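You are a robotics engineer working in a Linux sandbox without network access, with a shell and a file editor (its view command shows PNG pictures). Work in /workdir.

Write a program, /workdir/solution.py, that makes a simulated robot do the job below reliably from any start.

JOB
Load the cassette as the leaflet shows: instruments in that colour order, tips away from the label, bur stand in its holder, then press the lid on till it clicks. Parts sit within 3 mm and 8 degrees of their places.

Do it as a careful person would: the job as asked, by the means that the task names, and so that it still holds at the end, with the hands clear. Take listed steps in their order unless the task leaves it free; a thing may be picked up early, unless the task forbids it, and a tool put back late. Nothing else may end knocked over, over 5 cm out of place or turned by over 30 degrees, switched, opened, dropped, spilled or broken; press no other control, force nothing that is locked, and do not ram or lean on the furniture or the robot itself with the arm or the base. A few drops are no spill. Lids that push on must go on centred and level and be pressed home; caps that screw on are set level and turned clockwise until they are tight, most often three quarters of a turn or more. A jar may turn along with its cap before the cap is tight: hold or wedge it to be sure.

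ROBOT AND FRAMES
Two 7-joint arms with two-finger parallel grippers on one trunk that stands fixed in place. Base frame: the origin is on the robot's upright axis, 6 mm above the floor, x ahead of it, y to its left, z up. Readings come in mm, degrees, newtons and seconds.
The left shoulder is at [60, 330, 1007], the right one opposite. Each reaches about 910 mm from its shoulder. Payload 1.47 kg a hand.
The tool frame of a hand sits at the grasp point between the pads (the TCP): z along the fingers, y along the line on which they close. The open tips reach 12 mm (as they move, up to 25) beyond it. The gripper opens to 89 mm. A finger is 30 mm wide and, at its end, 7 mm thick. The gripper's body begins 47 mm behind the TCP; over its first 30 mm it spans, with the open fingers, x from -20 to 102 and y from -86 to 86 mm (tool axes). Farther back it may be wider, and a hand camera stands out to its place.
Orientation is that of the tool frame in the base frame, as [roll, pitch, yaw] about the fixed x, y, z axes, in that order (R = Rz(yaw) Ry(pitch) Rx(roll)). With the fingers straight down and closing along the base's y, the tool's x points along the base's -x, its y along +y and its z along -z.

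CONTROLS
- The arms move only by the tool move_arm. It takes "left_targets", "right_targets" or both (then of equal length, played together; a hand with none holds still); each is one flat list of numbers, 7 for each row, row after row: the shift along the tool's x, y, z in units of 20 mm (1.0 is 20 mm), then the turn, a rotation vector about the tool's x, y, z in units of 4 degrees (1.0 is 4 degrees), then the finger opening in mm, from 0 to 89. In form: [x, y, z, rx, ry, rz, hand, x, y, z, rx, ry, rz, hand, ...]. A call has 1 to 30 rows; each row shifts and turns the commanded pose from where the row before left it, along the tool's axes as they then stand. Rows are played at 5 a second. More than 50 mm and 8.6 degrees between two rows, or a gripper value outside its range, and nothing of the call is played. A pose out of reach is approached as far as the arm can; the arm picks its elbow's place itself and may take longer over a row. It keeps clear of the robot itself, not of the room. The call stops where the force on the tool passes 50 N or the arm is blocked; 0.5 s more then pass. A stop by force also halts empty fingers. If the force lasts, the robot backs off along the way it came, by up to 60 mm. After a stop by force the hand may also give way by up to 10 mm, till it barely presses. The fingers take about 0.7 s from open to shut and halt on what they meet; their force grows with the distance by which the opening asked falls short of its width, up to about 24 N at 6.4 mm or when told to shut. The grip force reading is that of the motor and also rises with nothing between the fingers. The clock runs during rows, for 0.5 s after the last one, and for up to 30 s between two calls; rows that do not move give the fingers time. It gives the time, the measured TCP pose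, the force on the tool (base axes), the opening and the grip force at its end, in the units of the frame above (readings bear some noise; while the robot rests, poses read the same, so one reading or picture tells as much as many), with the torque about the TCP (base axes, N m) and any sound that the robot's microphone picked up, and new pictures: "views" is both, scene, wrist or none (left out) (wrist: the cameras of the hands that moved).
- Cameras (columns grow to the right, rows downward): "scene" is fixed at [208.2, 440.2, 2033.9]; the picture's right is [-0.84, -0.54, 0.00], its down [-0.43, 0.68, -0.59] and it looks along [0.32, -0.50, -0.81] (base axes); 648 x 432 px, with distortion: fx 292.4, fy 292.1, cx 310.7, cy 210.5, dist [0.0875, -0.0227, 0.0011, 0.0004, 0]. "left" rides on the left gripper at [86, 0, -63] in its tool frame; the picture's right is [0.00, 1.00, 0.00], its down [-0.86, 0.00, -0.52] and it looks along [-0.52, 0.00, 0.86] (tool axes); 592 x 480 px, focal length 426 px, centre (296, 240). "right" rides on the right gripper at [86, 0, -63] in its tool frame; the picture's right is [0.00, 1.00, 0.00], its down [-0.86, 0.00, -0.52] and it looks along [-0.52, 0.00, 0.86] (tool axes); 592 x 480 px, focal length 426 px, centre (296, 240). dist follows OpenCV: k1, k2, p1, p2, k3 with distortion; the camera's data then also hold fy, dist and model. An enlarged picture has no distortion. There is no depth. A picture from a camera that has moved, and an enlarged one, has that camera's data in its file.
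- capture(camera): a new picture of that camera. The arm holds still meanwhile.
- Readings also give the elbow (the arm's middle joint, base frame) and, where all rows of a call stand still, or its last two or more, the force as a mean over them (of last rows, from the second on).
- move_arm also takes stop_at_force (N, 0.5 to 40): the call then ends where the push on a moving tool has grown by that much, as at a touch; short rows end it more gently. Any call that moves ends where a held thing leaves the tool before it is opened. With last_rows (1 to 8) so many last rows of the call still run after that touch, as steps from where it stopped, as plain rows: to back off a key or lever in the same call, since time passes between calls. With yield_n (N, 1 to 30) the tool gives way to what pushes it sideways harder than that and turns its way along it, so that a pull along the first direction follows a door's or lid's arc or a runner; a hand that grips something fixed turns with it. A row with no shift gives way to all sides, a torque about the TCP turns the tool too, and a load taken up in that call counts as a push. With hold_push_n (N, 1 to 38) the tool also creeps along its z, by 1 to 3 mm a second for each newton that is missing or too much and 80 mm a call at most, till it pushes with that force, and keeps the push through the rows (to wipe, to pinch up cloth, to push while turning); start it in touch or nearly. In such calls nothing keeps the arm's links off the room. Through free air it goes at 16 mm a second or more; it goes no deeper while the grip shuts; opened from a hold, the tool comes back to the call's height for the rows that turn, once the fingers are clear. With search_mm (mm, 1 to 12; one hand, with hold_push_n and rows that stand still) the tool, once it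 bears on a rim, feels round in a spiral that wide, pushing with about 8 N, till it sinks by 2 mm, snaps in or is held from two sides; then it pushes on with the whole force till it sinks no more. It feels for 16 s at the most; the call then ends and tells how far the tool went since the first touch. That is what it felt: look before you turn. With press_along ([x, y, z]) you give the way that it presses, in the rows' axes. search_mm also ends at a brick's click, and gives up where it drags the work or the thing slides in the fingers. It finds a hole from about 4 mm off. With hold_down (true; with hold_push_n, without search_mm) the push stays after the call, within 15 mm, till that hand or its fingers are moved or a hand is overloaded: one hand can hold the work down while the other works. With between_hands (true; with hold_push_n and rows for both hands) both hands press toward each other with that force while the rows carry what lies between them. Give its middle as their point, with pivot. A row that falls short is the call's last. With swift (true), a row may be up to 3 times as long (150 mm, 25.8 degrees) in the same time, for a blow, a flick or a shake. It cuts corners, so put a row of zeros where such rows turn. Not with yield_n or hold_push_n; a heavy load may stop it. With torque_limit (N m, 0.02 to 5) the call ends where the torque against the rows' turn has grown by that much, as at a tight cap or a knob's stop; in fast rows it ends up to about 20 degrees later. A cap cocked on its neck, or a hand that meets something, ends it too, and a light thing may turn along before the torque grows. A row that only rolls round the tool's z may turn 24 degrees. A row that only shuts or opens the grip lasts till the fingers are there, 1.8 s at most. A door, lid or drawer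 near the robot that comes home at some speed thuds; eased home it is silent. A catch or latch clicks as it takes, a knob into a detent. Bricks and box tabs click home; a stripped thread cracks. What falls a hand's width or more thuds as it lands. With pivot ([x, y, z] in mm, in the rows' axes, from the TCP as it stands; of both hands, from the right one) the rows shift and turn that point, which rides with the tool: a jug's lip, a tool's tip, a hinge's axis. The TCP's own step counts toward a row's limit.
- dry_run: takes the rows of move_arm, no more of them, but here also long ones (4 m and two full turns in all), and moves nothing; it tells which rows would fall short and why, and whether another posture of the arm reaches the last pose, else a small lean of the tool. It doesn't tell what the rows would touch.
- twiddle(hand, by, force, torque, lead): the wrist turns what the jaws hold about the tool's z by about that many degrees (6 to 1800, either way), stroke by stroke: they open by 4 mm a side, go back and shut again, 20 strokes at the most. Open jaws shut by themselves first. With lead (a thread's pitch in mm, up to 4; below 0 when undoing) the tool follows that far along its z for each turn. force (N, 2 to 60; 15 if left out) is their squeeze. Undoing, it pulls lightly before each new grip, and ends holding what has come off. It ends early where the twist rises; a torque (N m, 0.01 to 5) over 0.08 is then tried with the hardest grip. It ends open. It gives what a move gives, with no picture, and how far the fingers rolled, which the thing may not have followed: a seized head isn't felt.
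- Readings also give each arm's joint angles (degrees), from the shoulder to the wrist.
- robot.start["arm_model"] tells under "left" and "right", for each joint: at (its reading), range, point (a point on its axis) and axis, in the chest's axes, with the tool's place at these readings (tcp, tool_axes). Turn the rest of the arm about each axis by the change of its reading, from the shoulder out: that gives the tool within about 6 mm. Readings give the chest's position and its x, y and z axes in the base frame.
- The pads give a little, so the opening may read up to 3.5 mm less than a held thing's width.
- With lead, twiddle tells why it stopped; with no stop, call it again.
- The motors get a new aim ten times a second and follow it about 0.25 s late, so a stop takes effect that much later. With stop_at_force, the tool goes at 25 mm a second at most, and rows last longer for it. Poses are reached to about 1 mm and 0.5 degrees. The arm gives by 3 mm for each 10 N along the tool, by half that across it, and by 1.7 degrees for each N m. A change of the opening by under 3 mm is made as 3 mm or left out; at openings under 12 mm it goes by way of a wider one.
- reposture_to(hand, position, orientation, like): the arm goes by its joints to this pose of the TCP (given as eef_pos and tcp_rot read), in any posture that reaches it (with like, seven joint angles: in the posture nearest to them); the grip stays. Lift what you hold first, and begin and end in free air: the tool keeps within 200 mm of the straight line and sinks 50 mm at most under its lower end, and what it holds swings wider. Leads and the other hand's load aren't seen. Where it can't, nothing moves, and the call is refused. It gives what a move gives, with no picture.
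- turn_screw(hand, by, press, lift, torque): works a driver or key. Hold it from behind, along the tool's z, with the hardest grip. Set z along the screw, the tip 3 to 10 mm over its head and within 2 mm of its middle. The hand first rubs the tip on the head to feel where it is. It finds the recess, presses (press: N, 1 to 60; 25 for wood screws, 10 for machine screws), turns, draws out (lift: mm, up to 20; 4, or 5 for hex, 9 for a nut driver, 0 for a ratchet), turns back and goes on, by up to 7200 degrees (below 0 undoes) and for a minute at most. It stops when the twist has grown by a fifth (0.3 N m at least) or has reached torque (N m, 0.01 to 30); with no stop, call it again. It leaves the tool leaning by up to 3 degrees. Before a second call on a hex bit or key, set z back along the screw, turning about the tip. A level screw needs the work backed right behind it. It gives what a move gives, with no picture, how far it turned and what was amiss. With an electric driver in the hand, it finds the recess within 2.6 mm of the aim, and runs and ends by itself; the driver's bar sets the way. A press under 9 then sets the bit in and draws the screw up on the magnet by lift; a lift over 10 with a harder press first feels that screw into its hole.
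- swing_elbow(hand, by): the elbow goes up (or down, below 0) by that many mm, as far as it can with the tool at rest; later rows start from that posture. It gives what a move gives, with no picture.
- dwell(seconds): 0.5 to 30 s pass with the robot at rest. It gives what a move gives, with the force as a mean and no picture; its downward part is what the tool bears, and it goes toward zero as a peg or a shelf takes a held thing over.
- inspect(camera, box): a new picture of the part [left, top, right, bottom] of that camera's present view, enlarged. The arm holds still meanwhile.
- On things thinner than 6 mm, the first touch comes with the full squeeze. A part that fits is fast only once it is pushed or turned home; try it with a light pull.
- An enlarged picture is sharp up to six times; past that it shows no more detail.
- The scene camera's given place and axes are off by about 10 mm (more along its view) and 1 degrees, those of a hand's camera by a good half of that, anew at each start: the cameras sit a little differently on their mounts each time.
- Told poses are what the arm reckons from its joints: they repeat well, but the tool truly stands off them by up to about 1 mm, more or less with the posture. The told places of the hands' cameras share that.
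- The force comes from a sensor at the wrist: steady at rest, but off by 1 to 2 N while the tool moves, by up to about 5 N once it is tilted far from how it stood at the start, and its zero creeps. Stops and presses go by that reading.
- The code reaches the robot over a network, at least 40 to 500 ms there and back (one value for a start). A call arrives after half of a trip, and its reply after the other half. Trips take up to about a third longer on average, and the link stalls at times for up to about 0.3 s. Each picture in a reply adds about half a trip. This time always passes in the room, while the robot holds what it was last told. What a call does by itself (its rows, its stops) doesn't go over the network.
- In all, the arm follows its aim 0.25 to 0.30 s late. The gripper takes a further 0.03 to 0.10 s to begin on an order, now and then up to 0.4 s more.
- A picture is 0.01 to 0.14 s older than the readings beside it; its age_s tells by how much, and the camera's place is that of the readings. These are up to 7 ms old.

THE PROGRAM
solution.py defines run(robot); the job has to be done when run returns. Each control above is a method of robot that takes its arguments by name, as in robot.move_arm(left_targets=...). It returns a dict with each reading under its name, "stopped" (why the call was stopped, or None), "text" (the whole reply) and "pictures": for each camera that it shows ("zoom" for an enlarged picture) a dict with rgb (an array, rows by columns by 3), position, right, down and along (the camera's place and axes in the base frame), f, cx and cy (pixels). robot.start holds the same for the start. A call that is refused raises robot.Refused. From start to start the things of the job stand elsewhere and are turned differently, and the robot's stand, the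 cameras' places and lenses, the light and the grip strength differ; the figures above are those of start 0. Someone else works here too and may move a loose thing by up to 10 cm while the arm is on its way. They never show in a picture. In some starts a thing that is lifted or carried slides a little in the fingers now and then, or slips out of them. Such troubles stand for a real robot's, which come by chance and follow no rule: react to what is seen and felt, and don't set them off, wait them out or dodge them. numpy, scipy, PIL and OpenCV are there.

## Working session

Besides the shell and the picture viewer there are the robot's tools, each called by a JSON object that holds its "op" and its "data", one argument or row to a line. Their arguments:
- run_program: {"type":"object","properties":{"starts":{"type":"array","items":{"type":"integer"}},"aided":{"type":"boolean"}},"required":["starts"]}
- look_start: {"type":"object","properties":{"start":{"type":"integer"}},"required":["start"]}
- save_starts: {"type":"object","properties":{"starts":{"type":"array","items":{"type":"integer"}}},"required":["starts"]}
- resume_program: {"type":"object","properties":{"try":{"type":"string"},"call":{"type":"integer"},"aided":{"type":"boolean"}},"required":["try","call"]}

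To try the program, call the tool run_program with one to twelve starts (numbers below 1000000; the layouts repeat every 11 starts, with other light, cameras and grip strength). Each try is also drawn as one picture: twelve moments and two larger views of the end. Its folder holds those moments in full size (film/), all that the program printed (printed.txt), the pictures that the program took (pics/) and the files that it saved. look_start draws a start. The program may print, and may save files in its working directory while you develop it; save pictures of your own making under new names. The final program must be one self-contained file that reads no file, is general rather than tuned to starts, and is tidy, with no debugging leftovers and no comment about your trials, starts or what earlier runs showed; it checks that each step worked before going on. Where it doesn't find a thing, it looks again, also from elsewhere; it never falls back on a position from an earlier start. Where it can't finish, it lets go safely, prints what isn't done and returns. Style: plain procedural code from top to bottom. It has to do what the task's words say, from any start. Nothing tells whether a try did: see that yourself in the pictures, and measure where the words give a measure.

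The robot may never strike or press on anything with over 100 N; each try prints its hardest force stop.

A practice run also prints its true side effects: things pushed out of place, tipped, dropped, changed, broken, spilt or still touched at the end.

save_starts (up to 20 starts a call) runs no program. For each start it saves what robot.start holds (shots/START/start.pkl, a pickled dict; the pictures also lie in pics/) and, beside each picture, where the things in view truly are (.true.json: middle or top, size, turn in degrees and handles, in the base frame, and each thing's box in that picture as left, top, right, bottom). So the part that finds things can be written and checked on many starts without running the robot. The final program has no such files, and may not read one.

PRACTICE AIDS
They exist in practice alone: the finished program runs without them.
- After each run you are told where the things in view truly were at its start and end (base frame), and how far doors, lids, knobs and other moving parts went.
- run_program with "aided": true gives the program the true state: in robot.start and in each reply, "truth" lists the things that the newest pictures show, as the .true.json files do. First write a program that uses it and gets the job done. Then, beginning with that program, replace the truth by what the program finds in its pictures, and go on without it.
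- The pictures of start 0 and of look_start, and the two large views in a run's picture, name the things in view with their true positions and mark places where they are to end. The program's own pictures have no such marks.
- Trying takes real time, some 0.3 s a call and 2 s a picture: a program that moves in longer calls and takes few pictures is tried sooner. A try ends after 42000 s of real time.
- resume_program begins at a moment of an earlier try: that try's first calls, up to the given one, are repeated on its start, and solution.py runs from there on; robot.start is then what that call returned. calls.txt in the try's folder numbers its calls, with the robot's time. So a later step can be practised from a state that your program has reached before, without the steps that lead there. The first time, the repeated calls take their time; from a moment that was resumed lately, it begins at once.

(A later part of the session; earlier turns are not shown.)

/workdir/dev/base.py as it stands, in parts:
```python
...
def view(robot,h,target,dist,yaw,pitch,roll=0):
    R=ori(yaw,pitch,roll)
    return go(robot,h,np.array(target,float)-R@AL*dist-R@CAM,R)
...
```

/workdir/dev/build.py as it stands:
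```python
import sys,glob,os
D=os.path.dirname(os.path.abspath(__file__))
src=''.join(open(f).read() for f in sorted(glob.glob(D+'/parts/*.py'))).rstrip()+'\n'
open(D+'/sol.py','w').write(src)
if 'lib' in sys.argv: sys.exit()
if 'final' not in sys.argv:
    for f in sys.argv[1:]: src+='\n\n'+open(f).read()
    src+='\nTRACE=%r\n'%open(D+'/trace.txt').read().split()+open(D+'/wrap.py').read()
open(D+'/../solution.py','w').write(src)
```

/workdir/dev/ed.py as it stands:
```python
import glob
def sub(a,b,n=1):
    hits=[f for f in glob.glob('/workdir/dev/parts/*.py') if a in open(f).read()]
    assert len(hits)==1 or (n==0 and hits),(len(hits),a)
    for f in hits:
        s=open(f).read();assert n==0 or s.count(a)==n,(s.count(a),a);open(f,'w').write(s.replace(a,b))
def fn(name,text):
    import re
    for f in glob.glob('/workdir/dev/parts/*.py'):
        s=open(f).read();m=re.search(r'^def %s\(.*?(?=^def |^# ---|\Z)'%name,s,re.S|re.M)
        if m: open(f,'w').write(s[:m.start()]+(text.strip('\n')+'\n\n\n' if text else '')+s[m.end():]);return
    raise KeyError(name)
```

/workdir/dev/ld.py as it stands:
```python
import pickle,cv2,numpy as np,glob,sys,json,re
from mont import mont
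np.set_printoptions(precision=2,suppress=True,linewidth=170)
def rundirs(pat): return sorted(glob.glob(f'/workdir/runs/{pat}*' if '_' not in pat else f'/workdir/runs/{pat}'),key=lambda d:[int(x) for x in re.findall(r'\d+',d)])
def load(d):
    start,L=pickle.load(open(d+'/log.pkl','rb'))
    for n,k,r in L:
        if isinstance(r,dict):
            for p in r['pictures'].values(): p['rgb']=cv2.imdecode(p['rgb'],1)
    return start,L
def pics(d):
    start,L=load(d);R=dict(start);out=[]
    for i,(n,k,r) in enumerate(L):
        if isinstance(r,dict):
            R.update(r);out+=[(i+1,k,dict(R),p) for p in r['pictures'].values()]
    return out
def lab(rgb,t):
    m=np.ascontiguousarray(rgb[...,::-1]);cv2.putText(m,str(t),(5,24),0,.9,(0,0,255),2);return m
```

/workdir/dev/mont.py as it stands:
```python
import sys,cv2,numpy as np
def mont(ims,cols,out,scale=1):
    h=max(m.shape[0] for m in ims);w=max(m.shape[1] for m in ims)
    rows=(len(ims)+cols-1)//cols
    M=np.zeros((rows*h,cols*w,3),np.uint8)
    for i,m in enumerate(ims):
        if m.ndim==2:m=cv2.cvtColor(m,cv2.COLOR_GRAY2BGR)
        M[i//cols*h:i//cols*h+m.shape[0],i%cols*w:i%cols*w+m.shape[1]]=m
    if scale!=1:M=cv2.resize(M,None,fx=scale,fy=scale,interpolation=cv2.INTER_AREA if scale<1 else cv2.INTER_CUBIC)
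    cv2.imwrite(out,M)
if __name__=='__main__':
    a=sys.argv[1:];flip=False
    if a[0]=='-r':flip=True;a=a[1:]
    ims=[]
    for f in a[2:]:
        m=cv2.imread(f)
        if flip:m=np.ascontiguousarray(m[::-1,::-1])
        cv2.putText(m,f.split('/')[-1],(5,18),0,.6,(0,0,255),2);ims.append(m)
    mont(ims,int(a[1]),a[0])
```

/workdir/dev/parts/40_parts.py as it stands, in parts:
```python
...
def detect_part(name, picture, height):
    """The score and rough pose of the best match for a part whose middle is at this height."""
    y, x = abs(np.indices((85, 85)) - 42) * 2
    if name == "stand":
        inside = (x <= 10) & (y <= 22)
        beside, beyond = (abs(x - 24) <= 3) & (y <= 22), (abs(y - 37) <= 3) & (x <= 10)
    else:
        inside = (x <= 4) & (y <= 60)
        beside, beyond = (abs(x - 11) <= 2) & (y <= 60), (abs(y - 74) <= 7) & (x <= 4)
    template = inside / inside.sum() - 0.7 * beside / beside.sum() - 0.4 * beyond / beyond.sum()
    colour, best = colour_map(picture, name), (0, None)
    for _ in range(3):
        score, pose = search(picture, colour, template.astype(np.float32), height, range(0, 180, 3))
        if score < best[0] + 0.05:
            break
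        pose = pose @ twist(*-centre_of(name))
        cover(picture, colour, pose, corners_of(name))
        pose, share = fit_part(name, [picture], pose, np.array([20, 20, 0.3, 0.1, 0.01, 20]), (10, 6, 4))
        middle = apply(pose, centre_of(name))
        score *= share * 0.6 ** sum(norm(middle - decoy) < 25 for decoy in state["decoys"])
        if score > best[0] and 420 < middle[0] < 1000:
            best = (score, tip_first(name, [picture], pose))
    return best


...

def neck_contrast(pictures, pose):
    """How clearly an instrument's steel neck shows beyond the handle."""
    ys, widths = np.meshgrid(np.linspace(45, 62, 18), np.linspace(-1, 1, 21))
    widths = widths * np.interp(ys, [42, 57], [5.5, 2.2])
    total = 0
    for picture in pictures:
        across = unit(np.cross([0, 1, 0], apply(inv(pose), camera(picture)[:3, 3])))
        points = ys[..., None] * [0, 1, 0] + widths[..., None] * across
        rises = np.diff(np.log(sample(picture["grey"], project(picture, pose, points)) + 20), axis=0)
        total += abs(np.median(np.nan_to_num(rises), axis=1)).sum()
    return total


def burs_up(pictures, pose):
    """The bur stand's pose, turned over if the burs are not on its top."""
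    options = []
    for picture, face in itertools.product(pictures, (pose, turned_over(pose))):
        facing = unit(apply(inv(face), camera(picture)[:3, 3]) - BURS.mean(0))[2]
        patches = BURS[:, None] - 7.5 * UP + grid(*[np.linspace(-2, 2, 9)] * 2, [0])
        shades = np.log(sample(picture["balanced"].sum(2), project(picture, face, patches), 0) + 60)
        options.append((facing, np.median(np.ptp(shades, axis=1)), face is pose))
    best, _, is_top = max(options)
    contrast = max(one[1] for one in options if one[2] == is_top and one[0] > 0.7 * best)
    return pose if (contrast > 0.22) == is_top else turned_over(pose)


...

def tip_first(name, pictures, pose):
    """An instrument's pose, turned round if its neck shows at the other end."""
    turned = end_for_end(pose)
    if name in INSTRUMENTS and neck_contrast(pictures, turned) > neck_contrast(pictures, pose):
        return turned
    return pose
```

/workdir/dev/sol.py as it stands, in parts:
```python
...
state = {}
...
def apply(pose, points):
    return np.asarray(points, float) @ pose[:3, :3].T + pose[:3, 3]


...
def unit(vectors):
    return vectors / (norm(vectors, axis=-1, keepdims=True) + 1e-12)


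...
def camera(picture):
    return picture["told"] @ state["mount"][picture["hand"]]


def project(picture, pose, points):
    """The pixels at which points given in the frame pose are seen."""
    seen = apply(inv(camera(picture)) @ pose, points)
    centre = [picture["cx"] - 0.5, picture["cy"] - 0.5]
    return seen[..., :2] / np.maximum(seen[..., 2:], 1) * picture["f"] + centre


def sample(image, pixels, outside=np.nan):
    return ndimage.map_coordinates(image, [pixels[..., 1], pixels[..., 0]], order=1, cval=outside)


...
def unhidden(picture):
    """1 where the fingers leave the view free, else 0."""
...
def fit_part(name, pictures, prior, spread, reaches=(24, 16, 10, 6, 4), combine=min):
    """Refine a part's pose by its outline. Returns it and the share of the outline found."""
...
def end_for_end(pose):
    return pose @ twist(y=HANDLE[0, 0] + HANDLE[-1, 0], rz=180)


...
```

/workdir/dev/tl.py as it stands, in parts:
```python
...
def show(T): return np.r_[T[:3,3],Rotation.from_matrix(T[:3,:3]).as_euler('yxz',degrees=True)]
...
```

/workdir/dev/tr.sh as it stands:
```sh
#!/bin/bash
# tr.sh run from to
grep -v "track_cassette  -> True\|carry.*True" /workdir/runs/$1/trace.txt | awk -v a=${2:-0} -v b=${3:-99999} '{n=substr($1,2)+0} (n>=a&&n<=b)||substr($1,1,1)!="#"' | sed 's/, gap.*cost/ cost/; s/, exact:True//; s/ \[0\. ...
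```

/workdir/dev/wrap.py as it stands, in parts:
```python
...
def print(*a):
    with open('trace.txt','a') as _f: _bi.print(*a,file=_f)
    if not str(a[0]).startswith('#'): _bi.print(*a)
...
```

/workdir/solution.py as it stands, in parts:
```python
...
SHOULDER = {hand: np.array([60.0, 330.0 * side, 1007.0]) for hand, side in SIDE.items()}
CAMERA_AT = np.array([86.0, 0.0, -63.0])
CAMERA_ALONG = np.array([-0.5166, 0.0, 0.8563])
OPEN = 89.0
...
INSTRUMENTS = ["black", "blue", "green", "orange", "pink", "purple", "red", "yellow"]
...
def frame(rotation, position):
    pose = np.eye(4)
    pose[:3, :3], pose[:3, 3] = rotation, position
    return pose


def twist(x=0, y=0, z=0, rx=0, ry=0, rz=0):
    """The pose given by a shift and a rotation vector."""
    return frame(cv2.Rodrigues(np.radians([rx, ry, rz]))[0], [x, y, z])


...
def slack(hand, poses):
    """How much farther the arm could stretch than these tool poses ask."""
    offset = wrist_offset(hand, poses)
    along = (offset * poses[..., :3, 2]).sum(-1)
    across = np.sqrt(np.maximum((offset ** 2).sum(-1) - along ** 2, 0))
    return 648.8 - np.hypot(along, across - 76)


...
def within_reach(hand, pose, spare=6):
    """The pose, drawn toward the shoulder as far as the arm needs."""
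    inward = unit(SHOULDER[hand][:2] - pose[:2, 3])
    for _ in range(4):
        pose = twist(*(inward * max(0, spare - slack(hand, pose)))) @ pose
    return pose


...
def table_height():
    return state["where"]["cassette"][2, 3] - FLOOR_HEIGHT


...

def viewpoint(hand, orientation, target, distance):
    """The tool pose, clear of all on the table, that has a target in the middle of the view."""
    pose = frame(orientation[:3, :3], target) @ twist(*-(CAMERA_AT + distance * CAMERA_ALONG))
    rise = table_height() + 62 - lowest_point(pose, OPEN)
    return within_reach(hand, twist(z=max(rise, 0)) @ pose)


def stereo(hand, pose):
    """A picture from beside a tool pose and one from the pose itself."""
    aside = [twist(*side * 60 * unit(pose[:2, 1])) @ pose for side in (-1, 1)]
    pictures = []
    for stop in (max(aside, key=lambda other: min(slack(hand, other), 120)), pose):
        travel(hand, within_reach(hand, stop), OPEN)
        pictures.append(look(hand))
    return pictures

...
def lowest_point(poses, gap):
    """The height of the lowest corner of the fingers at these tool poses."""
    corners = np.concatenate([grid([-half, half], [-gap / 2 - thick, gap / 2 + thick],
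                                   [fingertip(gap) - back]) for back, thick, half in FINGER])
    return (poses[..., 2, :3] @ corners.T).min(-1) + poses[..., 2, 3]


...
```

View /tmp/a.png

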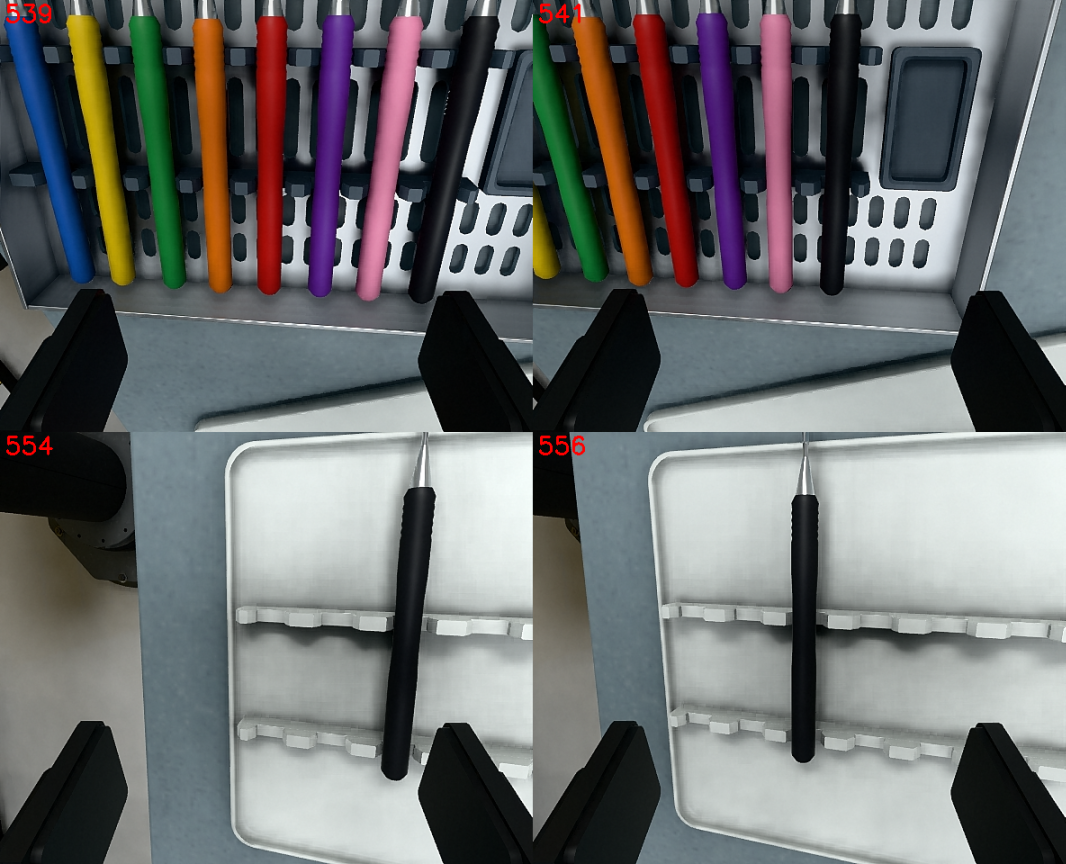

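```bash
cd /workdir/dev; cat > t11.py <<'EOF'
from t10 import *
def nc(p,pose):
    ys, widths = np.meshgrid(np.linspace(45, 62, 18), np.linspace(-1, 1, 21))
    widths = widths * np.interp(ys, [42, 57], [5.5, 2.2])
    across = unit(np.cross([0, 1, 0], apply(inv(pose), camera(p)[:3, 3])))
    px=project(p,pose,ys[..., None] * [0, 1, 0] + widths[..., None] * across)
    vis=(sample(unhidden(p),px,0)>.5).all(0)
    r=np.diff(np.log(sample(p['grey'],px)+20),axis=0)
    return vis.sum(), abs(np.median(r[:,vis],axis=1)).sum() if vis.sum() else np.nan
A=[]
for n,pp,T,S,inc in data:
    state.update(S);pose,sh=fit_part(n,pp,T,np.array([20,20,20,20,.01,20]),(10,6,4));e=show(inv(T)@pose)
    if abs(e[1])>5 or sh<.5: continue
    for p in pp: A.append([inc,*nc(p,pose),*nc(p,end_for_end(pose))])
A=np.array(A)
for k in (0,1):
    B=A[A[:,0]==k];print(k,len(B))
    for nm,c in(('neck',1),('butt',3)):
        print(nm,'vis',np.percentile(B[:,c],[0,5,25,50]),'val',np.nanpercentile(B[B[:,c]>=9,c+1],[0,2,10,50,90,98,100]))
EOF
python3 t11.py 007 009 011 013 015
```

```text
Traceback (most recent call last):
  File "/workdir/dev/t11.py", line 1, in <module>
    from t10 import *
  File "/workdir/dev/t10.py", line 5, in <module>
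    P={p[0]:p[1:] for p in pics(d)};S=pickle.load(open(d+'/state.pkl','rb'));state.update(S);C=S['where']['cassette'];seen=set()
                           ~~~~^^^
  File "/workdir/dev/ld.py", line 12, in pics
    start,L=load(d);R=dict(start);out=[]
            ~~~~^^^
  File "/workdir/dev/ld.py", line 6, in load
    start,L=pickle.load(open(d+'/log.pkl','rb'))
    ^^^^^^^
ValueError: too many values to unpack (expected 2)
```

```bash
cd /workdir/dev; grep -n "examine stand\|examine_fallen" ../runs/015_start5/trace.txt | head -3; ./tr.sh 015_start5 | awk '/plan stand/{f=1} f' | head -150
```

```text
350:#522 examine stand right -> True <809.0 -307.2 739.3 -0.0 -0.0 1.1> [0.2s]
366:#552  examine_fallen_stand right -> True  [2.6s]
367:#552 examine stand right -> True <611.2 -152.3 746.7 -90.1 -0.1 61.9> [2.6s]
#518 plan stand -> (right, {pose:<-0.2 0.0 31.9 -170.0 0.0 180.0>, width:50 cost:3.28}, <663.4 -102.0 741.8 0.0 0.0 76.6>) 
#522 examine stand right -> True <809.0 -307.2 739.3 -0.0 -0.0 1.1>
#522 mis stand -> 222.09 
#522 plan stand -> (right, {pose:<-0.2 0.0 31.9 -170.0 0.0 180.0>, width:50 cost:3.28}, <663.4 -102.0 741.8 0.0 0.0 76.6>) 
#527 pick_up stand right -> <-0.3 0.0 32.5 -169.8 0.0 180.0> 
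#528 CHAOS
#530 carry stand right -> False 
#532 sight stand -> (0.15, <603.9 -160.6 730.0 0.0 0.3 63.0>) 
#534 sight stand -> (0.13, <606.8 -161.2 729.9 0.0 0.1 62.1>) 
#536 sight stand -> (0.24, <603.4 -162.7 736.1 0.0 0.0 74.7>) 
#538 sight stand -> (0.14, <601.8 -155.1 729.9 -0.0 -0.4 58.3>) 
#540 sight stand -> (0.58, <605.4 -161.9 734.1 0.0 0.2 60.9>) 
#544  sight black -> (0.74, <673.4 -65.0 753.9 -0.0 0.0 -103.3>) 
#544 review_cassette  -> None 
#544 plan stand -> (right, {pose:<-0.0 0.0 30.1 -178.0 0.0 180.0>, width:50 cost:3.00}, <663.5 -101.8 741.8 0.0 0.0 76.6>) 
#552   burs_up  -> <611.2 -152.3 746.7 -90.1 -0.1 61.9> 
#552  examine_fallen_stand right -> True  [2.6s]
#552 examine stand right -> True <611.2 -152.3 746.7 -90.1 -0.1 61.9> [2.6s]
#552 mis stand -> 58.15 
#552 plan stand -> (right, {pose:<16.8 0.0 23.1 132.0 0.0 -180.0>, width:50 cost:5.00}, <701.8 -242.0 744.4 -26.1 0.0 -89.0>)  [1.4s]
#560   burs_up  -> <611.3 -152.2 746.8 -90.5 -0.2 61.9> 
#560  examine_fallen_stand right -> True  [2.6s]
#560 examine stand right -> True <611.3 -152.2 746.8 -90.5 -0.2 61.9> [2.6s]
#560 mis stand -> 58.11 
#560 plan stand -> (right, {pose:<16.8 0.0 23.1 132.0 0.0 -180.0>, width:50 cost:5.00}, <701.8 -242.0 744.5 -26.5 0.0 -89.0>)  [1.5s]
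#565 pick_up stand right -> <17.0 0.0 23.5 131.7 0.0 -180.0> 
#566 CHAOS
#568 carry stand right -> False 
#570 sight stand -> (0.83, <683.3 -233.0 736.3 0.0 -0.0 121.3>) 
#570 plan stand -> (right, {pose:<-0.2 -0.0 31.9 170.0 0.0 -0.0>, width:50 cost:3.28}, <663.5 -101.8 741.8 0.0 0.0 -103.4>) 
#578   burs_up  -> <683.3 -233.1 738.9 -0.5 -0.1 121.4> 
#578  examine_fallen_stand right -> True  [2.7s]
#578 examine stand right -> True <683.3 -233.1 738.9 0.0 0.0 121.4> [2.7s]
#578 mis stand -> 99.52 
#578 plan stand -> (right, {pose:<-0.0 -0.0 30.1 178.0 0.0 -0.0>, width:50 cost:3.00}, <663.5 -101.8 741.8 0.0 0.0 -103.4>) 
#583 pick_up stand right -> <0.3 -0.0 29.7 178.3 0.0 -0.0> 
#584 CHAOS
#586 carry stand right -> False 
#588 sight stand -> (0.32, <638.0 -138.9 733.2 0.0 0.4 77.7>) 
#590 sight stand -> (0.38, <638.9 -138.1 733.9 -0.0 -0.0 75.1>) 
#592 sight stand -> (0.37, <637.7 -138.2 738.2 -0.0 0.0 76.6>) 
#594 sight stand -> (0.38, <636.9 -130.3 737.9 0.0 -0.0 77.7>) 
#596 sight stand -> (0.44, <638.8 -137.2 739.1 -0.0 0.0 77.5>) 
#600  sight black -> (0.74, <673.3 -65.2 754.0 0.0 0.0 -103.2>) 
#600 review_cassette  -> None 
#600 plan stand -> None  [15.4s]
#608   burs_up  -> <639.7 -132.1 746.8 -90.4 -0.0 76.9> 
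#608  examine_fallen_stand right -> True  [1.9s]
#608 examine stand right -> True <639.7 -132.1 746.8 -90.4 -0.0 76.9> [1.9s]
#608 mis stand -> 45.20 
#608 plan stand -> (right, {pose:<16.8 0.0 23.1 132.0 0.0 -180.0>, width:50 cost:5.00}, <701.8 -242.0 744.5 -26.4 0.0 -89.0>)  [1.3s]
#616   burs_up  -> <639.8 -132.1 746.8 -90.5 -0.1 77.0> 
#616  examine_fallen_stand right -> True  [2.1s]
#616 examine stand right -> True <639.8 -132.1 746.8 -90.5 -0.1 77.0> [2.1s]
#616 mis stand -> 45.23 
#616 plan stand -> (right, {pose:<16.8 0.0 23.1 132.0 0.0 -180.0>, width:50 cost:5.00}, <701.8 -242.0 744.5 -26.5 0.0 -89.0>)  [1.3s]
#621 pick_up stand right -> <17.0 0.0 23.4 132.0 0.0 -180.0> 
#626 t=1400  row 13 (right hand) F
#626  lower stand right -> True 
#628 mis stand -> 113.39 
#636   burs_up  -> <701.7 -244.1 739.9 -0.8 -0.0 -89.5> 
#636  examine_fallen_stand right -> True  [2.6s]
#636 examine stand right -> True <701.7 -244.1 739.9 0.0 0.0 -89.5> [2.6s]
#636 mis stand -> 114.47 
#636 plan stand -> (right, {pose:<0.0 -0.0 30.1 -178.0 0.0 -0.0>, width:50 cost:3.00}, <663.6 -102.0 742.0 0.0 0.0 -103.4>) 
#641 examine stand right -> True <702.0 -244.0 739.7 -0.0 0.0 -89.7>
#641 mis stand -> 114.57 
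#641 plan stand -> (right, {pose:<0.0 -0.0 30.1 -178.0 0.0 -0.0>, width:50 cost:3.00}, <663.6 -102.0 742.0 0.0 0.0 -103.4>) 
#646 pick_up stand right -> <0.4 -0.0 30.5 -178.1 0.0 -0.0> 
#650 t=1458  row 14 (right hand) F
#650  lower stand right -> True 
#652 mis stand -> 0.40 
#656 examine stand right -> True <664.0 -102.2 742.4 0.2 -0.1 -103.3>
#656 mis stand -> 0.69 
#660  sight black -> (0.71, <673.4 -65.3 754.2 0.0 0.0 -103.3>) 
#660 review_cassette  -> None 
#660 mis blue -> 0.34 
#660 mis yellow -> 0.62 
#660 mis green -> 0.85 
#660 mis orange -> 0.67 
#660 mis red -> 0.63 
#660 mis purple -> 0.57 
#660 mis pink -> 1.12 
#660 mis black -> 1.24 
#660 mis stand -> 0.70 
#660 plan lid -> (left, {pose:<-0.0 -0.0 29.0 180.0 0.0 -0.0>, width:14 cost:0.00}, <687.8 -0.8 772.1 0.0 0.0 -103.4>) 
#663 examine lid left -> True <721.2 324.3 750.8 0.1 -0.0 162.8>
#663 mis lid -> 231.19 
#663 plan lid -> (left, {pose:<-0.0 -0.0 29.0 180.0 0.0 -0.0>, width:14 cost:0.00}, <687.8 -0.8 772.1 0.0 0.0 -103.4>) 
#668 pick_up lid left -> <0.3 -0.0 28.8 -180.0 0.0 -0.0> 
#669 CHAOS
#671 carry lid left -> False 
#673 sight lid -> (1, <693.7 77.1 780.6 0.0 -0.0 54.5>)  [1.3s]
#673 plan lid -> (left, {pose:<0.0 0.0 29.0 180.0 0.0 -180.0>, width:14 cost:0.00}, <687.8 -0.8 772.1 0.0 0.0 -103.4>) 
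#675 examine lid left -> True <694.0 77.0 781.4 -0.2 -0.0 54.5>
#675 mis lid -> 55.61 
#675 plan lid -> (left, {pose:<0.0 0.0 29.0 180.0 0.0 -180.0>, width:14 cost:0.00}, <687.8 -0.8 772.1 0.0 0.0 -103.4>) 
#680 pick_up lid left -> <0.4 0.0 28.8 179.9 0.0 -180.0> 
#681 CHAOS
#683 carry lid left -> False 
#685 sight lid -> (1, <692.7 46.8 781.2 0.1 0.1 178.3>)  [1.4s]
#685 plan lid -> (left, {pose:<-0.0 -0.0 29.0 180.0 0.0 -0.0>, width:14 cost:0.00}, <687.8 -0.8 772.1 0.0 0.0 -103.4>) 
#687 examine lid left -> True <692.8 47.0 781.2 0.1 0.0 178.3>
#687 mis lid -> 39.14 
#687 plan lid -> (left, {pose:<-0.0 -0.0 29.0 180.0 0.0 -0.0>, width:14 cost:0.00}, <687.8 -0.8 772.1 0.0 0.0 -103.4>) 
#692 pick_up lid left -> <0.1 -0.0 28.9 -179.9 0.0 -0.0> 
#696 t=1566  row 19 (left hand) F
#696  lower lid left -> True 
#698 mis lid -> 0.77 
#700 examine lid left -> True <688.4 -0.5 772.5 0.1 0.0 -103.1>
#700 mis lid -> 0.65 
#703 t=1586  row 14 (right hand) F
#706 t=1594 move_arm STOP None HEARD snap
#708 press_lid  -> True 
The cassette is loaded and its lid has clicked home.
END t 1601.9 calls 710 cpu 100
```

```bash
cd /workdir/dev; python3 t11.py 011 013 015; python3 - <<'EOF'
import sys; sys.path.insert(0,'/workdir/dev')
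from ld import *
s,L=pickle.load(open('/workdir/runs/015_start5/log.pkl','rb'))
for i in range(700,len(L)):
    n,k,r=L[i]
    print(i+1,n,{a:b for a,b in k.items() if 'targets' not in a},r.get('right_eef_pos'),r.get('right_ft_force'),r.get('heard'))
EOF
```

```text
0 96
neck vis [11. 16. 18. 18.] val [0.58 0.61 0.78 1.16 1.55 1.74 1.99]
butt vis [ 7. 18. 18. 18.] val [0.01 0.01 0.02 0.03 0.05 0.08 0.5 ]
1 68
neck vis [12. 16. 18. 18.] val [1.09 1.09 1.3  1.96 2.55 3.48 4.  ]
butt vis [ 0. 18. 18. 18.] val [0.02 0.03 0.04 0.07 0.11 0.14 0.21]
701 move_arm {} [560.0, -579.7, 980.5] [0.2, -0.9, -0.4] None
702 move_arm {} [688.1, -0.8, 843.1] [0.4, -1.2, -0.6] None
703 move_arm {'stop_at_force': 4} [687.6, -0.2, 814.3] [0.0, -0.7, 0.3] None
704 move_arm {'hold_push_n': 14, 'press_along': [-0.0, -1.2246467991473532e-16, 1.0]} [688.0, 0.3, 814.1] [-5.2, -2.4, 14.2] None
705 move_arm {'hold_push_n': 24, 'press_along': [-0.0, -1.2246467991473532e-16, 1.0]} [688.1, 0.5, 814.2] [-7.6, -4.2, 24.2] None
706 move_arm {'hold_push_n': 32, 'press_along': [-0.0, -1.2246467991473532e-16, 1.0]} [687.8, 0.1, 813.3] [-9.0, -5.0, 31.7] snap
707 move_arm {} [687.6, -2.2, 839.4] [0.3, -1.0, -0.4] None
708 move_arm {} [688.8, -0.0, 864.7] [0.4, -0.9, -0.5] None
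709 move_arm {} [560.0, -579.5, 980.7] [0.5, -0.5, -0.3] None
710 capture {'camera': 'scene'} None None None
```

```bash
cd /workdir/dev; python3 - <<'EOF'
from ed import *
fn('neck_contrast','''
def neck_contrast(picture, pose):
    """How clearly an instrument's steel neck shows beyond the handle; middling if out of view."""
    ys, widths = np.meshgrid(np.linspace(45, 62, 18), np.linspace(-1, 1, 21))
    widths = widths * np.interp(ys, [42, 57], [5.5, 2.2])
    across = unit(np.cross([0, 1, 0], apply(inv(pose), camera(picture)[:3, 3])))
    pixels = project(picture, pose, ys[..., None] * [0, 1, 0] + widths[..., None] * across)
    in_view = (sample(unhidden(picture), pixels, 0) > 0.5).all(0)
    if in_view.sum() < 8:
        return 0.35
    rises = np.diff(np.log(sample(picture["grey"], pixels[:, in_view]) + 20), axis=0)
    return abs(np.median(rises, axis=1)).sum()
''')
fn('tip_first','')
sub('''def burs_up(''','''def tip_first(name, pictures, pose):
    """An instrument's pose, turned round if its neck shows at the other end."""
    if name not in INSTRUMENTS:
        return pose
    return max((pose, end_for_end(pose)),
               key=lambda way: sum(neck_contrast(picture, way) for picture in pictures))


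def burs_up(''')
fn('viewpoint','''
def viewpoint(hand, orientation, target, distance):
    """The tool pose, clear of all on the table, that has a target in the middle of the view.

    Where the arm is too short for this orientation, the tool leans outward.
    """
    x, y = unit(target[:2] - SHOULDER[hand][:2])
    for lean in range(0, 17, 4):
        leaning = twist(rx=lean * y, ry=-lean * x) @ orientation
        pose = frame(leaning[:3, :3], target) @ twist(*-(CAMERA_AT + distance * CAMERA_ALONG))
        pose[2, 3] += max(0, table_height() + 62 - lowest_point(pose, OPEN))
        if slack(hand, pose) > 0:
            break
    return within_reach(hand, pose)
''')
EOF
tail -5 parts/40_parts.py | cat -A | tail -4; python3 build.py; python3 -c "import ast;ast.parse(open('/workdir/solution.py').read())"
```

```text
def turned_over(pose):$
    return pose @ twist(z=STAND_SIZE[2], ry=180)$
$
$
```

{"op": "run_program", "data": {
  "starts": [1,2,3,6,7,9,10,8],
  "aided": true
}}

```text
start 1: the program ran to its end; ended at 1128 s after 504 calls; force stops 0; side effects: none; picture: runs/016_start1/film.png
truly, at the start (base frame, mm): open instrument cassette middle [704.0, 165.0, 750.0], turned 176.0 degrees; blue mouth mirror middle [726.0, -119.0, 752.0], turned 179.0 degrees; yellow dental probe middle [633.0, -117.0, 752.0], turned -1.0 degrees; green gum probe middle [788.0, -120.0, 752.0], turned 179.0 degrees; orange spoon excavator middle [571.0, -115.0, 753.0], turned 179.0 degrees; red filling plugger middle [664.0, -119.0, 753.0], turned -1.0 degrees; purple ball burnisher middle [757.0, -121.0, 753.0], turned -1.0 degrees; pink hand scaler middle [602.0, -116.0, 753.0], turned 179.0 degrees; black cement spatula middle [695.0,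 -118.0, 753.0], turned 179.0 degrees; gold bur stand middle [826.0, -54.0, 749.0], turned -171.0 degrees; cassette lid middle [649.0, 430.0, 752.0], turned -5.0 degrees
truly, at the end (base frame, mm): open instrument cassette middle [704.0, 165.0, 750.0], turned 176.0 degrees; blue mouth mirror middle [812.0, 159.0, 751.0], turned 176.0 degrees; yellow dental probe middle [787.0, 159.0, 751.0], turned 176.0 degrees; green gum probe middle [762.0, 162.0, 751.0], turned 176.0 degrees; orange spoon excavator middle [737.0, 164.0, 752.0], turned 176.0 degrees; red filling plugger middle [712.0, 166.0, 752.0], turned 176.0 degrees; purple ball burnisher middle [687.0, 168.0, 752.0], turned 176.0 degrees; pink hand scaler middle [662.0, 169.0, 752.0], turned 176.0 degrees; black cement spatula middle [637.0, 170.0, 752.0], turned 176.0 degrees; gold bur stand middle [826.0, -54.0, 749.0], turned -171.0 degrees; cassette lid middle [649.0, 430.0, 752.0], turned -5.0 degrees; blue lid board middle [649.0, 430.0, 738.0], turned -95.0 degrees; teal t-shirt middle [721.0, 834.0, 735.0], its own corners (two of the hem, then the upper outer ends) [[493.0, 613.0, 735.0], [436.0, 973.0, 736.0], [804.0, 1125.0, 736.0], [889.0, 583.0, 736.0]], the middle of its top edge [942.0, 869.0, 734.0], 100% lying open
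Stopped: the black instrument cannot be gripped where it lies. Not done: loading the instruments, loading the bur stand, closing the lid.
END t 1127.0 calls 504 cpu 99

start 2: the program ran to its end; ended at 678 s after 342 calls; force stops 0; side effects: none; picture: runs/016_start2/film.png
truly, at the start (base frame, mm): open instrument cassette middle [689.0, 23.0, 763.0], turned -95.0 degrees; blue mouth mirror middle [729.0, -255.0, 765.0], turned -180.0 degrees; yellow dental probe middle [636.0, -255.0, 765.0], turned 0.0 degrees; green gum probe middle [791.0, -255.0, 765.0], turned -180.0 degrees; orange spoon excavator middle [574.0, -254.0, 766.0], turned -180.0 degrees; red filling plugger middle [667.0, -257.0, 766.0], turned 0.0 degrees; purple ball burnisher middle [760.0, -257.0, 766.0], turned 0.0 degrees; pink hand scaler middle [605.0, -255.0, 766.0], turned -180.0 degrees; black cement spatula middle [698.0, -255.0, 766.0], turned -180.0 degrees; gold bur stand middle [835.0, -255.0, 762.0], turned 0.0 degrees; cassette lid middle [691.0, 328.0, 765.0], turned 16.0 degrees; blue lid board middle [691.0, 328.0, 751.0], turned -74.0 degrees; white instrument board middle [707.0, -255.0, 756.0], turned -90.0 degrees
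truly, at the end (base frame, mm): open instrument cassette middle [752.0, 49.0, 763.0], turned -102.0 degrees; blue mouth mirror middle [774.0, 155.0, 764.0], turned -101.0 degrees; yellow dental probe middle [768.0, 131.0, 764.0], turned -102.0 degrees; green gum probe middle [764.0, 106.0, 764.0], turned -102.0 degrees; orange spoon excavator middle [757.0, 82.0, 765.0], turned -102.0 degrees; red filling plugger middle [751.0, 58.0, 765.0], turned -102.0 degrees; purple ball burnisher middle [746.0, 33.0, 765.0], turned -102.0 degrees; pink hand scaler middle [744.0, 8.0, 765.0], turned -102.0 degrees; black cement spatula middle [739.0, -16.0, 765.0], turned -102.0 degrees; gold bur stand middle [732.0, -52.0, 765.0], turned 78.0 degrees; cassette lid middle [691.0, 328.0, 765.0], turned 16.0 degrees; teal t-shirt middle [785.0, 742.0, 748.0], its own corners (two of the hem, then the upper outer ends) [[543.0, 536.0, 748.0], [509.0, 900.0, 749.0], [886.0, 1027.0, 749.0], [937.0, 481.0, 749.0]], the middle of its top edge [1008.0, 763.0, 748.0], 100% lying open; blue lid board middle [691.0, 328.0, 751.0], turned -74.0 degrees; white instrument board middle [707.0, -255.0, 756.0], turned -90.0 degrees
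Stopped: the lid does not come to sit in its place. Not done: closing the lid.
END t 678.1 calls 342 cpu 27

start 3: the program ran to its end; ended at 510 s after 255 calls; force stops 0; side effects: none; picture: runs/016_start3/film.png
truly, at the start (base frame, mm): open instrument cassette middle [696.0, -94.0, 766.0], turned -111.0 degrees; blue mouth mirror middle [697.0, -398.0, 768.0], turned 174.0 degrees; yellow dental probe middle [605.0, -389.0, 768.0], turned -6.0 degrees; green gum probe middle [759.0, -405.0, 768.0], turned 174.0 degrees; orange spoon excavator middle [543.0, -381.0, 769.0], turned 174.0 degrees; red filling plugger middle [636.0, -393.0, 769.0], turned -6.0 degrees; purple ball burnisher middle [728.0, -403.0, 769.0], turned -6.0 degrees; pink hand scaler middle [574.0, -385.0, 769.0], turned 174.0 degrees; black cement spatula middle [667.0, -395.0, 769.0], turned 174.0 degrees; gold bur stand middle [803.0, -409.0, 766.0], turned -6.0 degrees; cassette lid middle [736.0, 234.0, 768.0], turned -6.0 degrees; white instrument board middle [675.0, -396.0, 760.0], turned -96.0 degrees
truly, at the end (base frame, mm): open instrument cassette middle [696.0, -94.0, 766.0], turned -111.0 degrees; blue mouth mirror middle [734.0, 7.0, 767.0], turned -111.0 degrees; yellow dental probe middle [725.0, -16.0, 767.0], turned -111.0 degrees; green gum probe middle [717.0, -39.0, 767.0], turned -111.0 degrees; orange spoon excavator middle [706.0, -62.0, 768.0], turned -111.0 degrees; red filling plugger middle [696.0, -85.0, 768.0], turned -111.0 degrees; purple ball burnisher middle [688.0, -108.0, 768.0], turned -111.0 degrees; pink hand scaler middle [681.0, -133.0, 768.0], turned -111.0 degrees; black cement spatula middle [672.0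, -156.0, 768.0], turned -111.0 degrees; gold bur stand middle [659.0, -191.0, 769.0], turned 69.0 degrees; cassette lid middle [696.0, -94.0, 788.0], turned 69.0 degrees; white instrument board middle [675.0, -396.0, 760.0], turned -96.0 degrees; teal t-shirt middle [846.0, 615.0, 751.0], its own corners (two of the hem, then the upper outer ends) [[586.0, 433.0, 751.0], [587.0, 798.0, 752.0], [974.0, 889.0, 752.0], [972.0, 340.0, 752.0]], the middle of its top edge [1070.0, 614.0, 751.0], 100% lying open
The cassette is loaded and its lid has clicked home.
END t 509.4 calls 255 cpu 24

start 6: the program ran to its end; ended at 1104 s after 467 calls; force stops 0; side effects: none; picture: runs/016_start6/film.png
truly, at the start (base frame, mm): open instrument cassette middle [682.0, 16.0, 767.0], turned 172.0 degrees; blue mouth mirror middle [730.0, -242.0, 769.0], turned 176.0 degrees; yellow dental probe middle [637.0, -235.0, 769.0], turned -4.0 degrees; green gum probe middle [792.0, -246.0, 769.0], turned 176.0 degrees; orange spoon excavator middle [575.0, -230.0, 770.0], turned 176.0 degrees; red filling plugger middle [668.0, -239.0, 770.0], turned -4.0 degrees; purple ball burnisher middle [761.0, -245.0, 770.0], turned -4.0 degrees; pink hand scaler middle [606.0, -233.0, 770.0], turned 176.0 degrees; black cement spatula middle [699.0, -239.0, 770.0], turned 176.0 degrees; gold bur stand middle [919.0, -246.0, 762.0], turned 75.0 degrees; cassette lid middle [707.0, 343.0, 769.0], turned -6.0 degrees; white instrument board middle [708.0, -240.0, 760.0], turned -94.0 degrees; blue lid board middle [707.0, 343.0, 755.0], turned -96.0 degrees
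truly, at the end (base frame, mm): open instrument cassette middle [681.0, 16.0, 767.0], turned 172.0 degrees; blue mouth mirror middle [789.0, 2.0, 768.0], turned 172.0 degrees; yellow dental probe middle [763.0, 5.0, 768.0], turned 172.0 degrees; green gum probe middle [739.0, 9.0, 768.0], turned 172.0 degrees; orange spoon excavator middle [715.0, 13.0, 769.0], turned 172.0 degrees; red filling plugger middle [690.0, 16.0, 769.0], turned 172.0 degrees; purple ball burnisher middle [665.0, 20.0, 769.0], turned 173.0 degrees; pink hand scaler middle [640.0, 22.0, 769.0], turned 172.0 degrees; black cement spatula middle [615.0, 25.0, 769.0], turned 172.0 degrees; gold bur stand middle [579.0, 30.0, 769.0], turned 172.0 degrees; cassette lid middle [681.0, 16.0, 789.0], turned -8.0 degrees; blue lid board middle [707.0, 343.0, 755.0], turned -96.0 degrees; teal t-shirt middle [839.0, 732.0, 752.0], its own corners (two of the hem, then the upper outer ends) [[586.0, 540.0, 752.0], [573.0, 905.0, 753.0], [956.0, 1011.0, 753.0], [976.0, 463.0, 753.0]], the middle of its top edge [1063.0, 741.0, 752.0], 100% lying open; white instrument board middle [708.0, -240.0, 760.0], turned -94.0 degrees
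The cassette is loaded and its lid has clicked home.
END t 1102.6 calls 467 cpu 72

start 7: the program ran to its end; ended at 1117 s after 597 calls; force stops 0; side effects: none; picture: runs/016_start7/film.png
truly, at the start (base frame, mm): open instrument cassette middle [729.0, -64.0, 765.0], turned -78.0 degrees; blue mouth mirror middle [719.0, -351.0, 767.0], turned 175.0 degrees; yellow dental probe middle [627.0, -342.0, 767.0], turned -5.0 degrees; green gum probe middle [781.0, -356.0, 767.0], turned 175.0 degrees; orange spoon excavator middle [565.0, -336.0, 768.0], turned 175.0 degrees; red filling plugger middle [658.0, -347.0, 768.0], turned -5.0 degrees; purple ball burnisher middle [750.0, -355.0, 768.0], turned -5.0 degrees; pink hand scaler middle [596.0, -339.0, 768.0], turned 175.0 degrees; black cement spatula middle [689.0, -348.0, 768.0], turned 175.0 degrees; gold bur stand middle [912.0, -380.0, 761.0], turned -148.0 degrees; cassette lid middle [750.0, 234.0, 767.0], turned -4.0 degrees; white instrument board middle [698.0, -348.0, 759.0], turned -95.0 degrees
truly, at the end (base frame, mm): open instrument cassette middle [818.0, -84.0, 765.0], turned -77.0 degrees; blue mouth mirror middle [794.0, 20.0, 766.0], turned -78.0 degrees; yellow dental probe middle [799.0, -3.0, 766.0], turned -77.0 degrees; green gum probe middle [805.0, -28.0, 766.0], turned -77.0 degrees; orange spoon excavator middle [809.0, -52.0, 767.0], turned -77.0 degrees; red filling plugger middle [814.0, -77.0, 767.0], turned -77.0 degrees; purple ball burnisher middle [820.0, -102.0, 767.0], turned -78.0 degrees; pink hand scaler middle [826.0, -125.0, 767.0], turned -77.0 degrees; black cement spatula middle [833.0, -149.0, 767.0], turned -77.0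 degrees; gold bur stand middle [912.0, -380.0, 761.0], turned -148.0 degrees; cassette lid middle [750.0, 234.0, 767.0], turned -4.0 degrees; white instrument board middle [698.0, -348.0, 759.0], turned -95.0 degrees; teal t-shirt middle [884.0, 635.0, 750.0], its own corners (two of the hem, then the upper outer ends) [[621.0, 457.0, 750.0], [627.0, 822.0, 751.0], [1016.0, 907.0, 751.0], [1006.0, 358.0, 751.0]], the middle of its top edge [1108.0, 631.0, 750.0], 100% lying open
Stopped: the black instrument is not to be seen. Not done: loading the instruments, loading the bur stand, closing the lid.
END t 1117.0 calls 597 cpu 156

start 9: the program ran to its end; ended at 501 s after 276 calls; force stops 0; side effects: none; picture: runs/016_start9/film.png
truly, at the start (base frame, mm): open instrument cassette middle [674.0, -42.0, 764.0], turned -102.0 degrees; blue mouth mirror middle [693.0, -348.0, 767.0], turned 179.0 degrees; yellow dental probe middle [600.0, -346.0, 767.0], turned -1.0 degrees; green gum probe middle [755.0, -349.0, 767.0], turned 179.0 degrees; orange spoon excavator middle [538.0, -344.0, 767.0], turned 179.0 degrees; red filling plugger middle [631.0, -348.0, 767.0], turned -1.0 degrees; purple ball burnisher middle [724.0, -350.0, 767.0], turned -1.0 degrees; pink hand scaler middle [569.0, -345.0, 767.0], turned 179.0 degrees; black cement spatula middle [662.0, -347.0, 767.0], turned 179.0 degrees; gold bur stand middle [923.0, -346.0, 760.0], turned -158.0 degrees; cassette lid middle [702.0, 242.0, 766.0], turned -6.0 degrees; blue lid board middle [702.0, 242.0, 752.0], turned -96.0 degrees
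truly, at the end (base frame, mm): open instrument cassette middle [674.0, -41.0, 764.0], turned -102.0 degrees; blue mouth mirror middle [697.0, 64.0, 766.0], turned -102.0 degrees; yellow dental probe middle [691.0, 40.0, 766.0], turned -101.0 degrees; green gum probe middle [686.0, 15.0, 766.0], turned -101.0 degrees; orange spoon excavator middle [679.0, -9.0, 766.0], turned -101.0 degrees; red filling plugger middle [673.0, -33.0, 766.0], turned -102.0 degrees; purple ball burnisher middle [669.0, -58.0, 766.0], turned -101.0 degrees; pink hand scaler middle [665.0, -82.0, 766.0], turned -101.0 degrees; black cement spatula middle [660.0, -106.0, 766.0], turned -102.0 degrees; gold bur stand middle [653.0, -143.0, 767.0], turned -102.0 degrees; cassette lid middle [674.0, -41.0, 786.0], turned 78.0 degrees; white instrument board middle [671.0, -347.0, 758.0], turned -91.0 degrees; teal t-shirt middle [862.0, 645.0, 750.0], its own corners (two of the hem, then the upper outer ends) [[598.0, 469.0, 749.0], [608.0, 834.0, 750.0], [997.0, 916.0, 750.0], [982.0, 367.0, 750.0]], the middle of its top edge [1086.0, 639.0, 749.0], 100% lying open; blue lid board middle [702.0, 242.0, 752.0], turned -96.0 degrees
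The cassette is loaded and its lid has clicked home.
END t 500.3 calls 276 cpu 25

start 10: the program ran to its end; ended at 615 s after 308 calls; force stops 0; side effects: none; picture: runs/016_start10/film.png
truly, at the start (base frame, mm): open instrument cassette middle [684.0, -69.0, 765.0], turned 166.0 degrees; blue mouth mirror middle [681.0, -344.0, 767.0], turned 173.0 degrees; yellow dental probe middle [589.0, -333.0, 767.0], turned -7.0 degrees; green gum probe middle [743.0, -351.0, 767.0], turned 173.0 degrees; orange spoon excavator middle [527.0, -324.0, 768.0], turned 173.0 degrees; red filling plugger middle [619.0, -338.0, 768.0], turned -7.0 degrees; purple ball burnisher middle [712.0, -349.0, 768.0], turned -7.0 degrees; pink hand scaler middle [558.0, -329.0, 768.0], turned 173.0 degrees; black cement spatula middle [650.0, -340.0, 768.0], turned 173.0 degrees; gold bur stand middle [856.0, -336.0, 760.0], turned 162.0 degrees; cassette lid middle [717.0, 177.0, 767.0], turned -3.0 degrees; white instrument board middle [659.0, -341.0, 758.0], turned -97.0 degrees
truly, at the end (base frame, mm): open instrument cassette middle [684.0, -69.0, 765.0], turned 166.0 degrees; blue mouth mirror middle [789.0, -95.0, 766.0], turned 166.0 degrees; yellow dental probe middle [765.0, -88.0, 766.0], turned 166.0 degrees; green gum probe middle [741.0, -82.0, 766.0], turned 166.0 degrees; orange spoon excavator middle [717.0, -74.0, 767.0], turned 166.0 degrees; red filling plugger middle [692.0, -68.0, 767.0], turned 166.0 degrees; purple ball burnisher middle [669.0, -63.0, 767.0], turned 166.0 degrees; pink hand scaler middle [644.0, -59.0, 767.0], turned 166.0 degrees; black cement spatula middle [620.0, -52.0, 767.0], turned 167.0 degrees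; gold bur stand middle [584.0, -44.0, 767.0], turned 166.0 degrees; cassette lid middle [684.0, -69.0, 787.0], turned -14.0 degrees; white instrument board middle [659.0, -341.0, 758.0], turned -97.0 degrees; teal t-shirt middle [879.0, 635.0, 750.0], its own corners (two of the hem, then the upper outer ends) [[610.0, 466.0, 749.0], [629.0, 831.0, 750.0], [1020.0, 902.0, 751.0], [991.0, 354.0, 751.0]], the middle of its top edge [1102.0, 623.0, 749.0], 100% lying open
The cassette is loaded and its lid has clicked home.
END t 614.3 calls 308 cpu 48

start 8: the program ran to its end; ended at 517 s after 274 calls; force stops 0; side effects: none; picture: runs/016_start8/film.png
truly, at the start (base frame, mm): open instrument cassette middle [687.0, 14.0, 750.0], turned -26.0 degrees; blue mouth mirror middle [701.0, -274.0, 752.0], turned 175.0 degrees; yellow dental probe middle [609.0, -266.0, 752.0], turned -5.0 degrees; green gum probe middle [763.0, -280.0, 752.0], turned 175.0 degrees; orange spoon excavator middle [547.0, -259.0, 753.0], turned 175.0 degrees; red filling plugger middle [639.0, -270.0, 753.0], turned -5.0 degrees; purple ball burnisher middle [732.0, -279.0, 753.0], turned -5.0 degrees; pink hand scaler middle [578.0, -263.0, 753.0], turned 175.0 degrees; black cement spatula middle [670.0, -271.0, 753.0], turned 175.0 degrees; gold bur stand middle [808.0, -312.0, 749.0], turned 176.0 degrees; cassette lid middle [752.0, 301.0, 752.0], turned -11.0 degrees; white instrument board middle [679.0, -272.0, 743.0], turned -95.0 degrees; blue lid board middle [752.0, 301.0, 738.0], turned -101.0 degrees
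truly, at the end (base frame, mm): open instrument cassette middle [643.0, 64.0, 750.0], turned -26.0 degrees; blue mouth mirror middle [546.0, 112.0, 751.0], turned -25.0 degrees; yellow dental probe middle [568.0, 99.0, 751.0], turned -25.0 degrees; green gum probe middle [591.0, 89.0, 751.0], turned -25.0 degrees; orange spoon excavator middle [612.0, 76.0, 752.0], turned -25.0 degrees; red filling plugger middle [635.0, 65.0, 752.0], turned -25.0 degrees; purple ball burnisher middle [657.0, 54.0, 752.0], turned -26.0 degrees; pink hand scaler middle [680.0, 45.0, 752.0], turned -25.0 degrees; black cement spatula middle [703.0, 34.0, 752.0], turned -25.0 degrees; gold bur stand middle [737.0, 18.0, 752.0], turned 154.0 degrees; cassette lid middle [643.0, 64.0, 772.0], turned -26.0 degrees; white instrument board middle [679.0, -272.0, 743.0], turned -95.0 degrees; blue lid board middle [752.0, 301.0, 738.0], turned -101.0 degrees; teal t-shirt middle [890.0, 690.0, 735.0], its own corners (two of the hem, then the upper outer ends) [[621.0, 522.0, 735.0], [640.0, 886.0, 736.0], [1031.0, 958.0, 736.0], [1003.0, 409.0, 736.0]], the middle of its top edge [1114.0, 678.0, 734.0], 100% lying open
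The cassette is loaded and its lid has clicked home.
END t 516.5 calls 274 cpu 31
```

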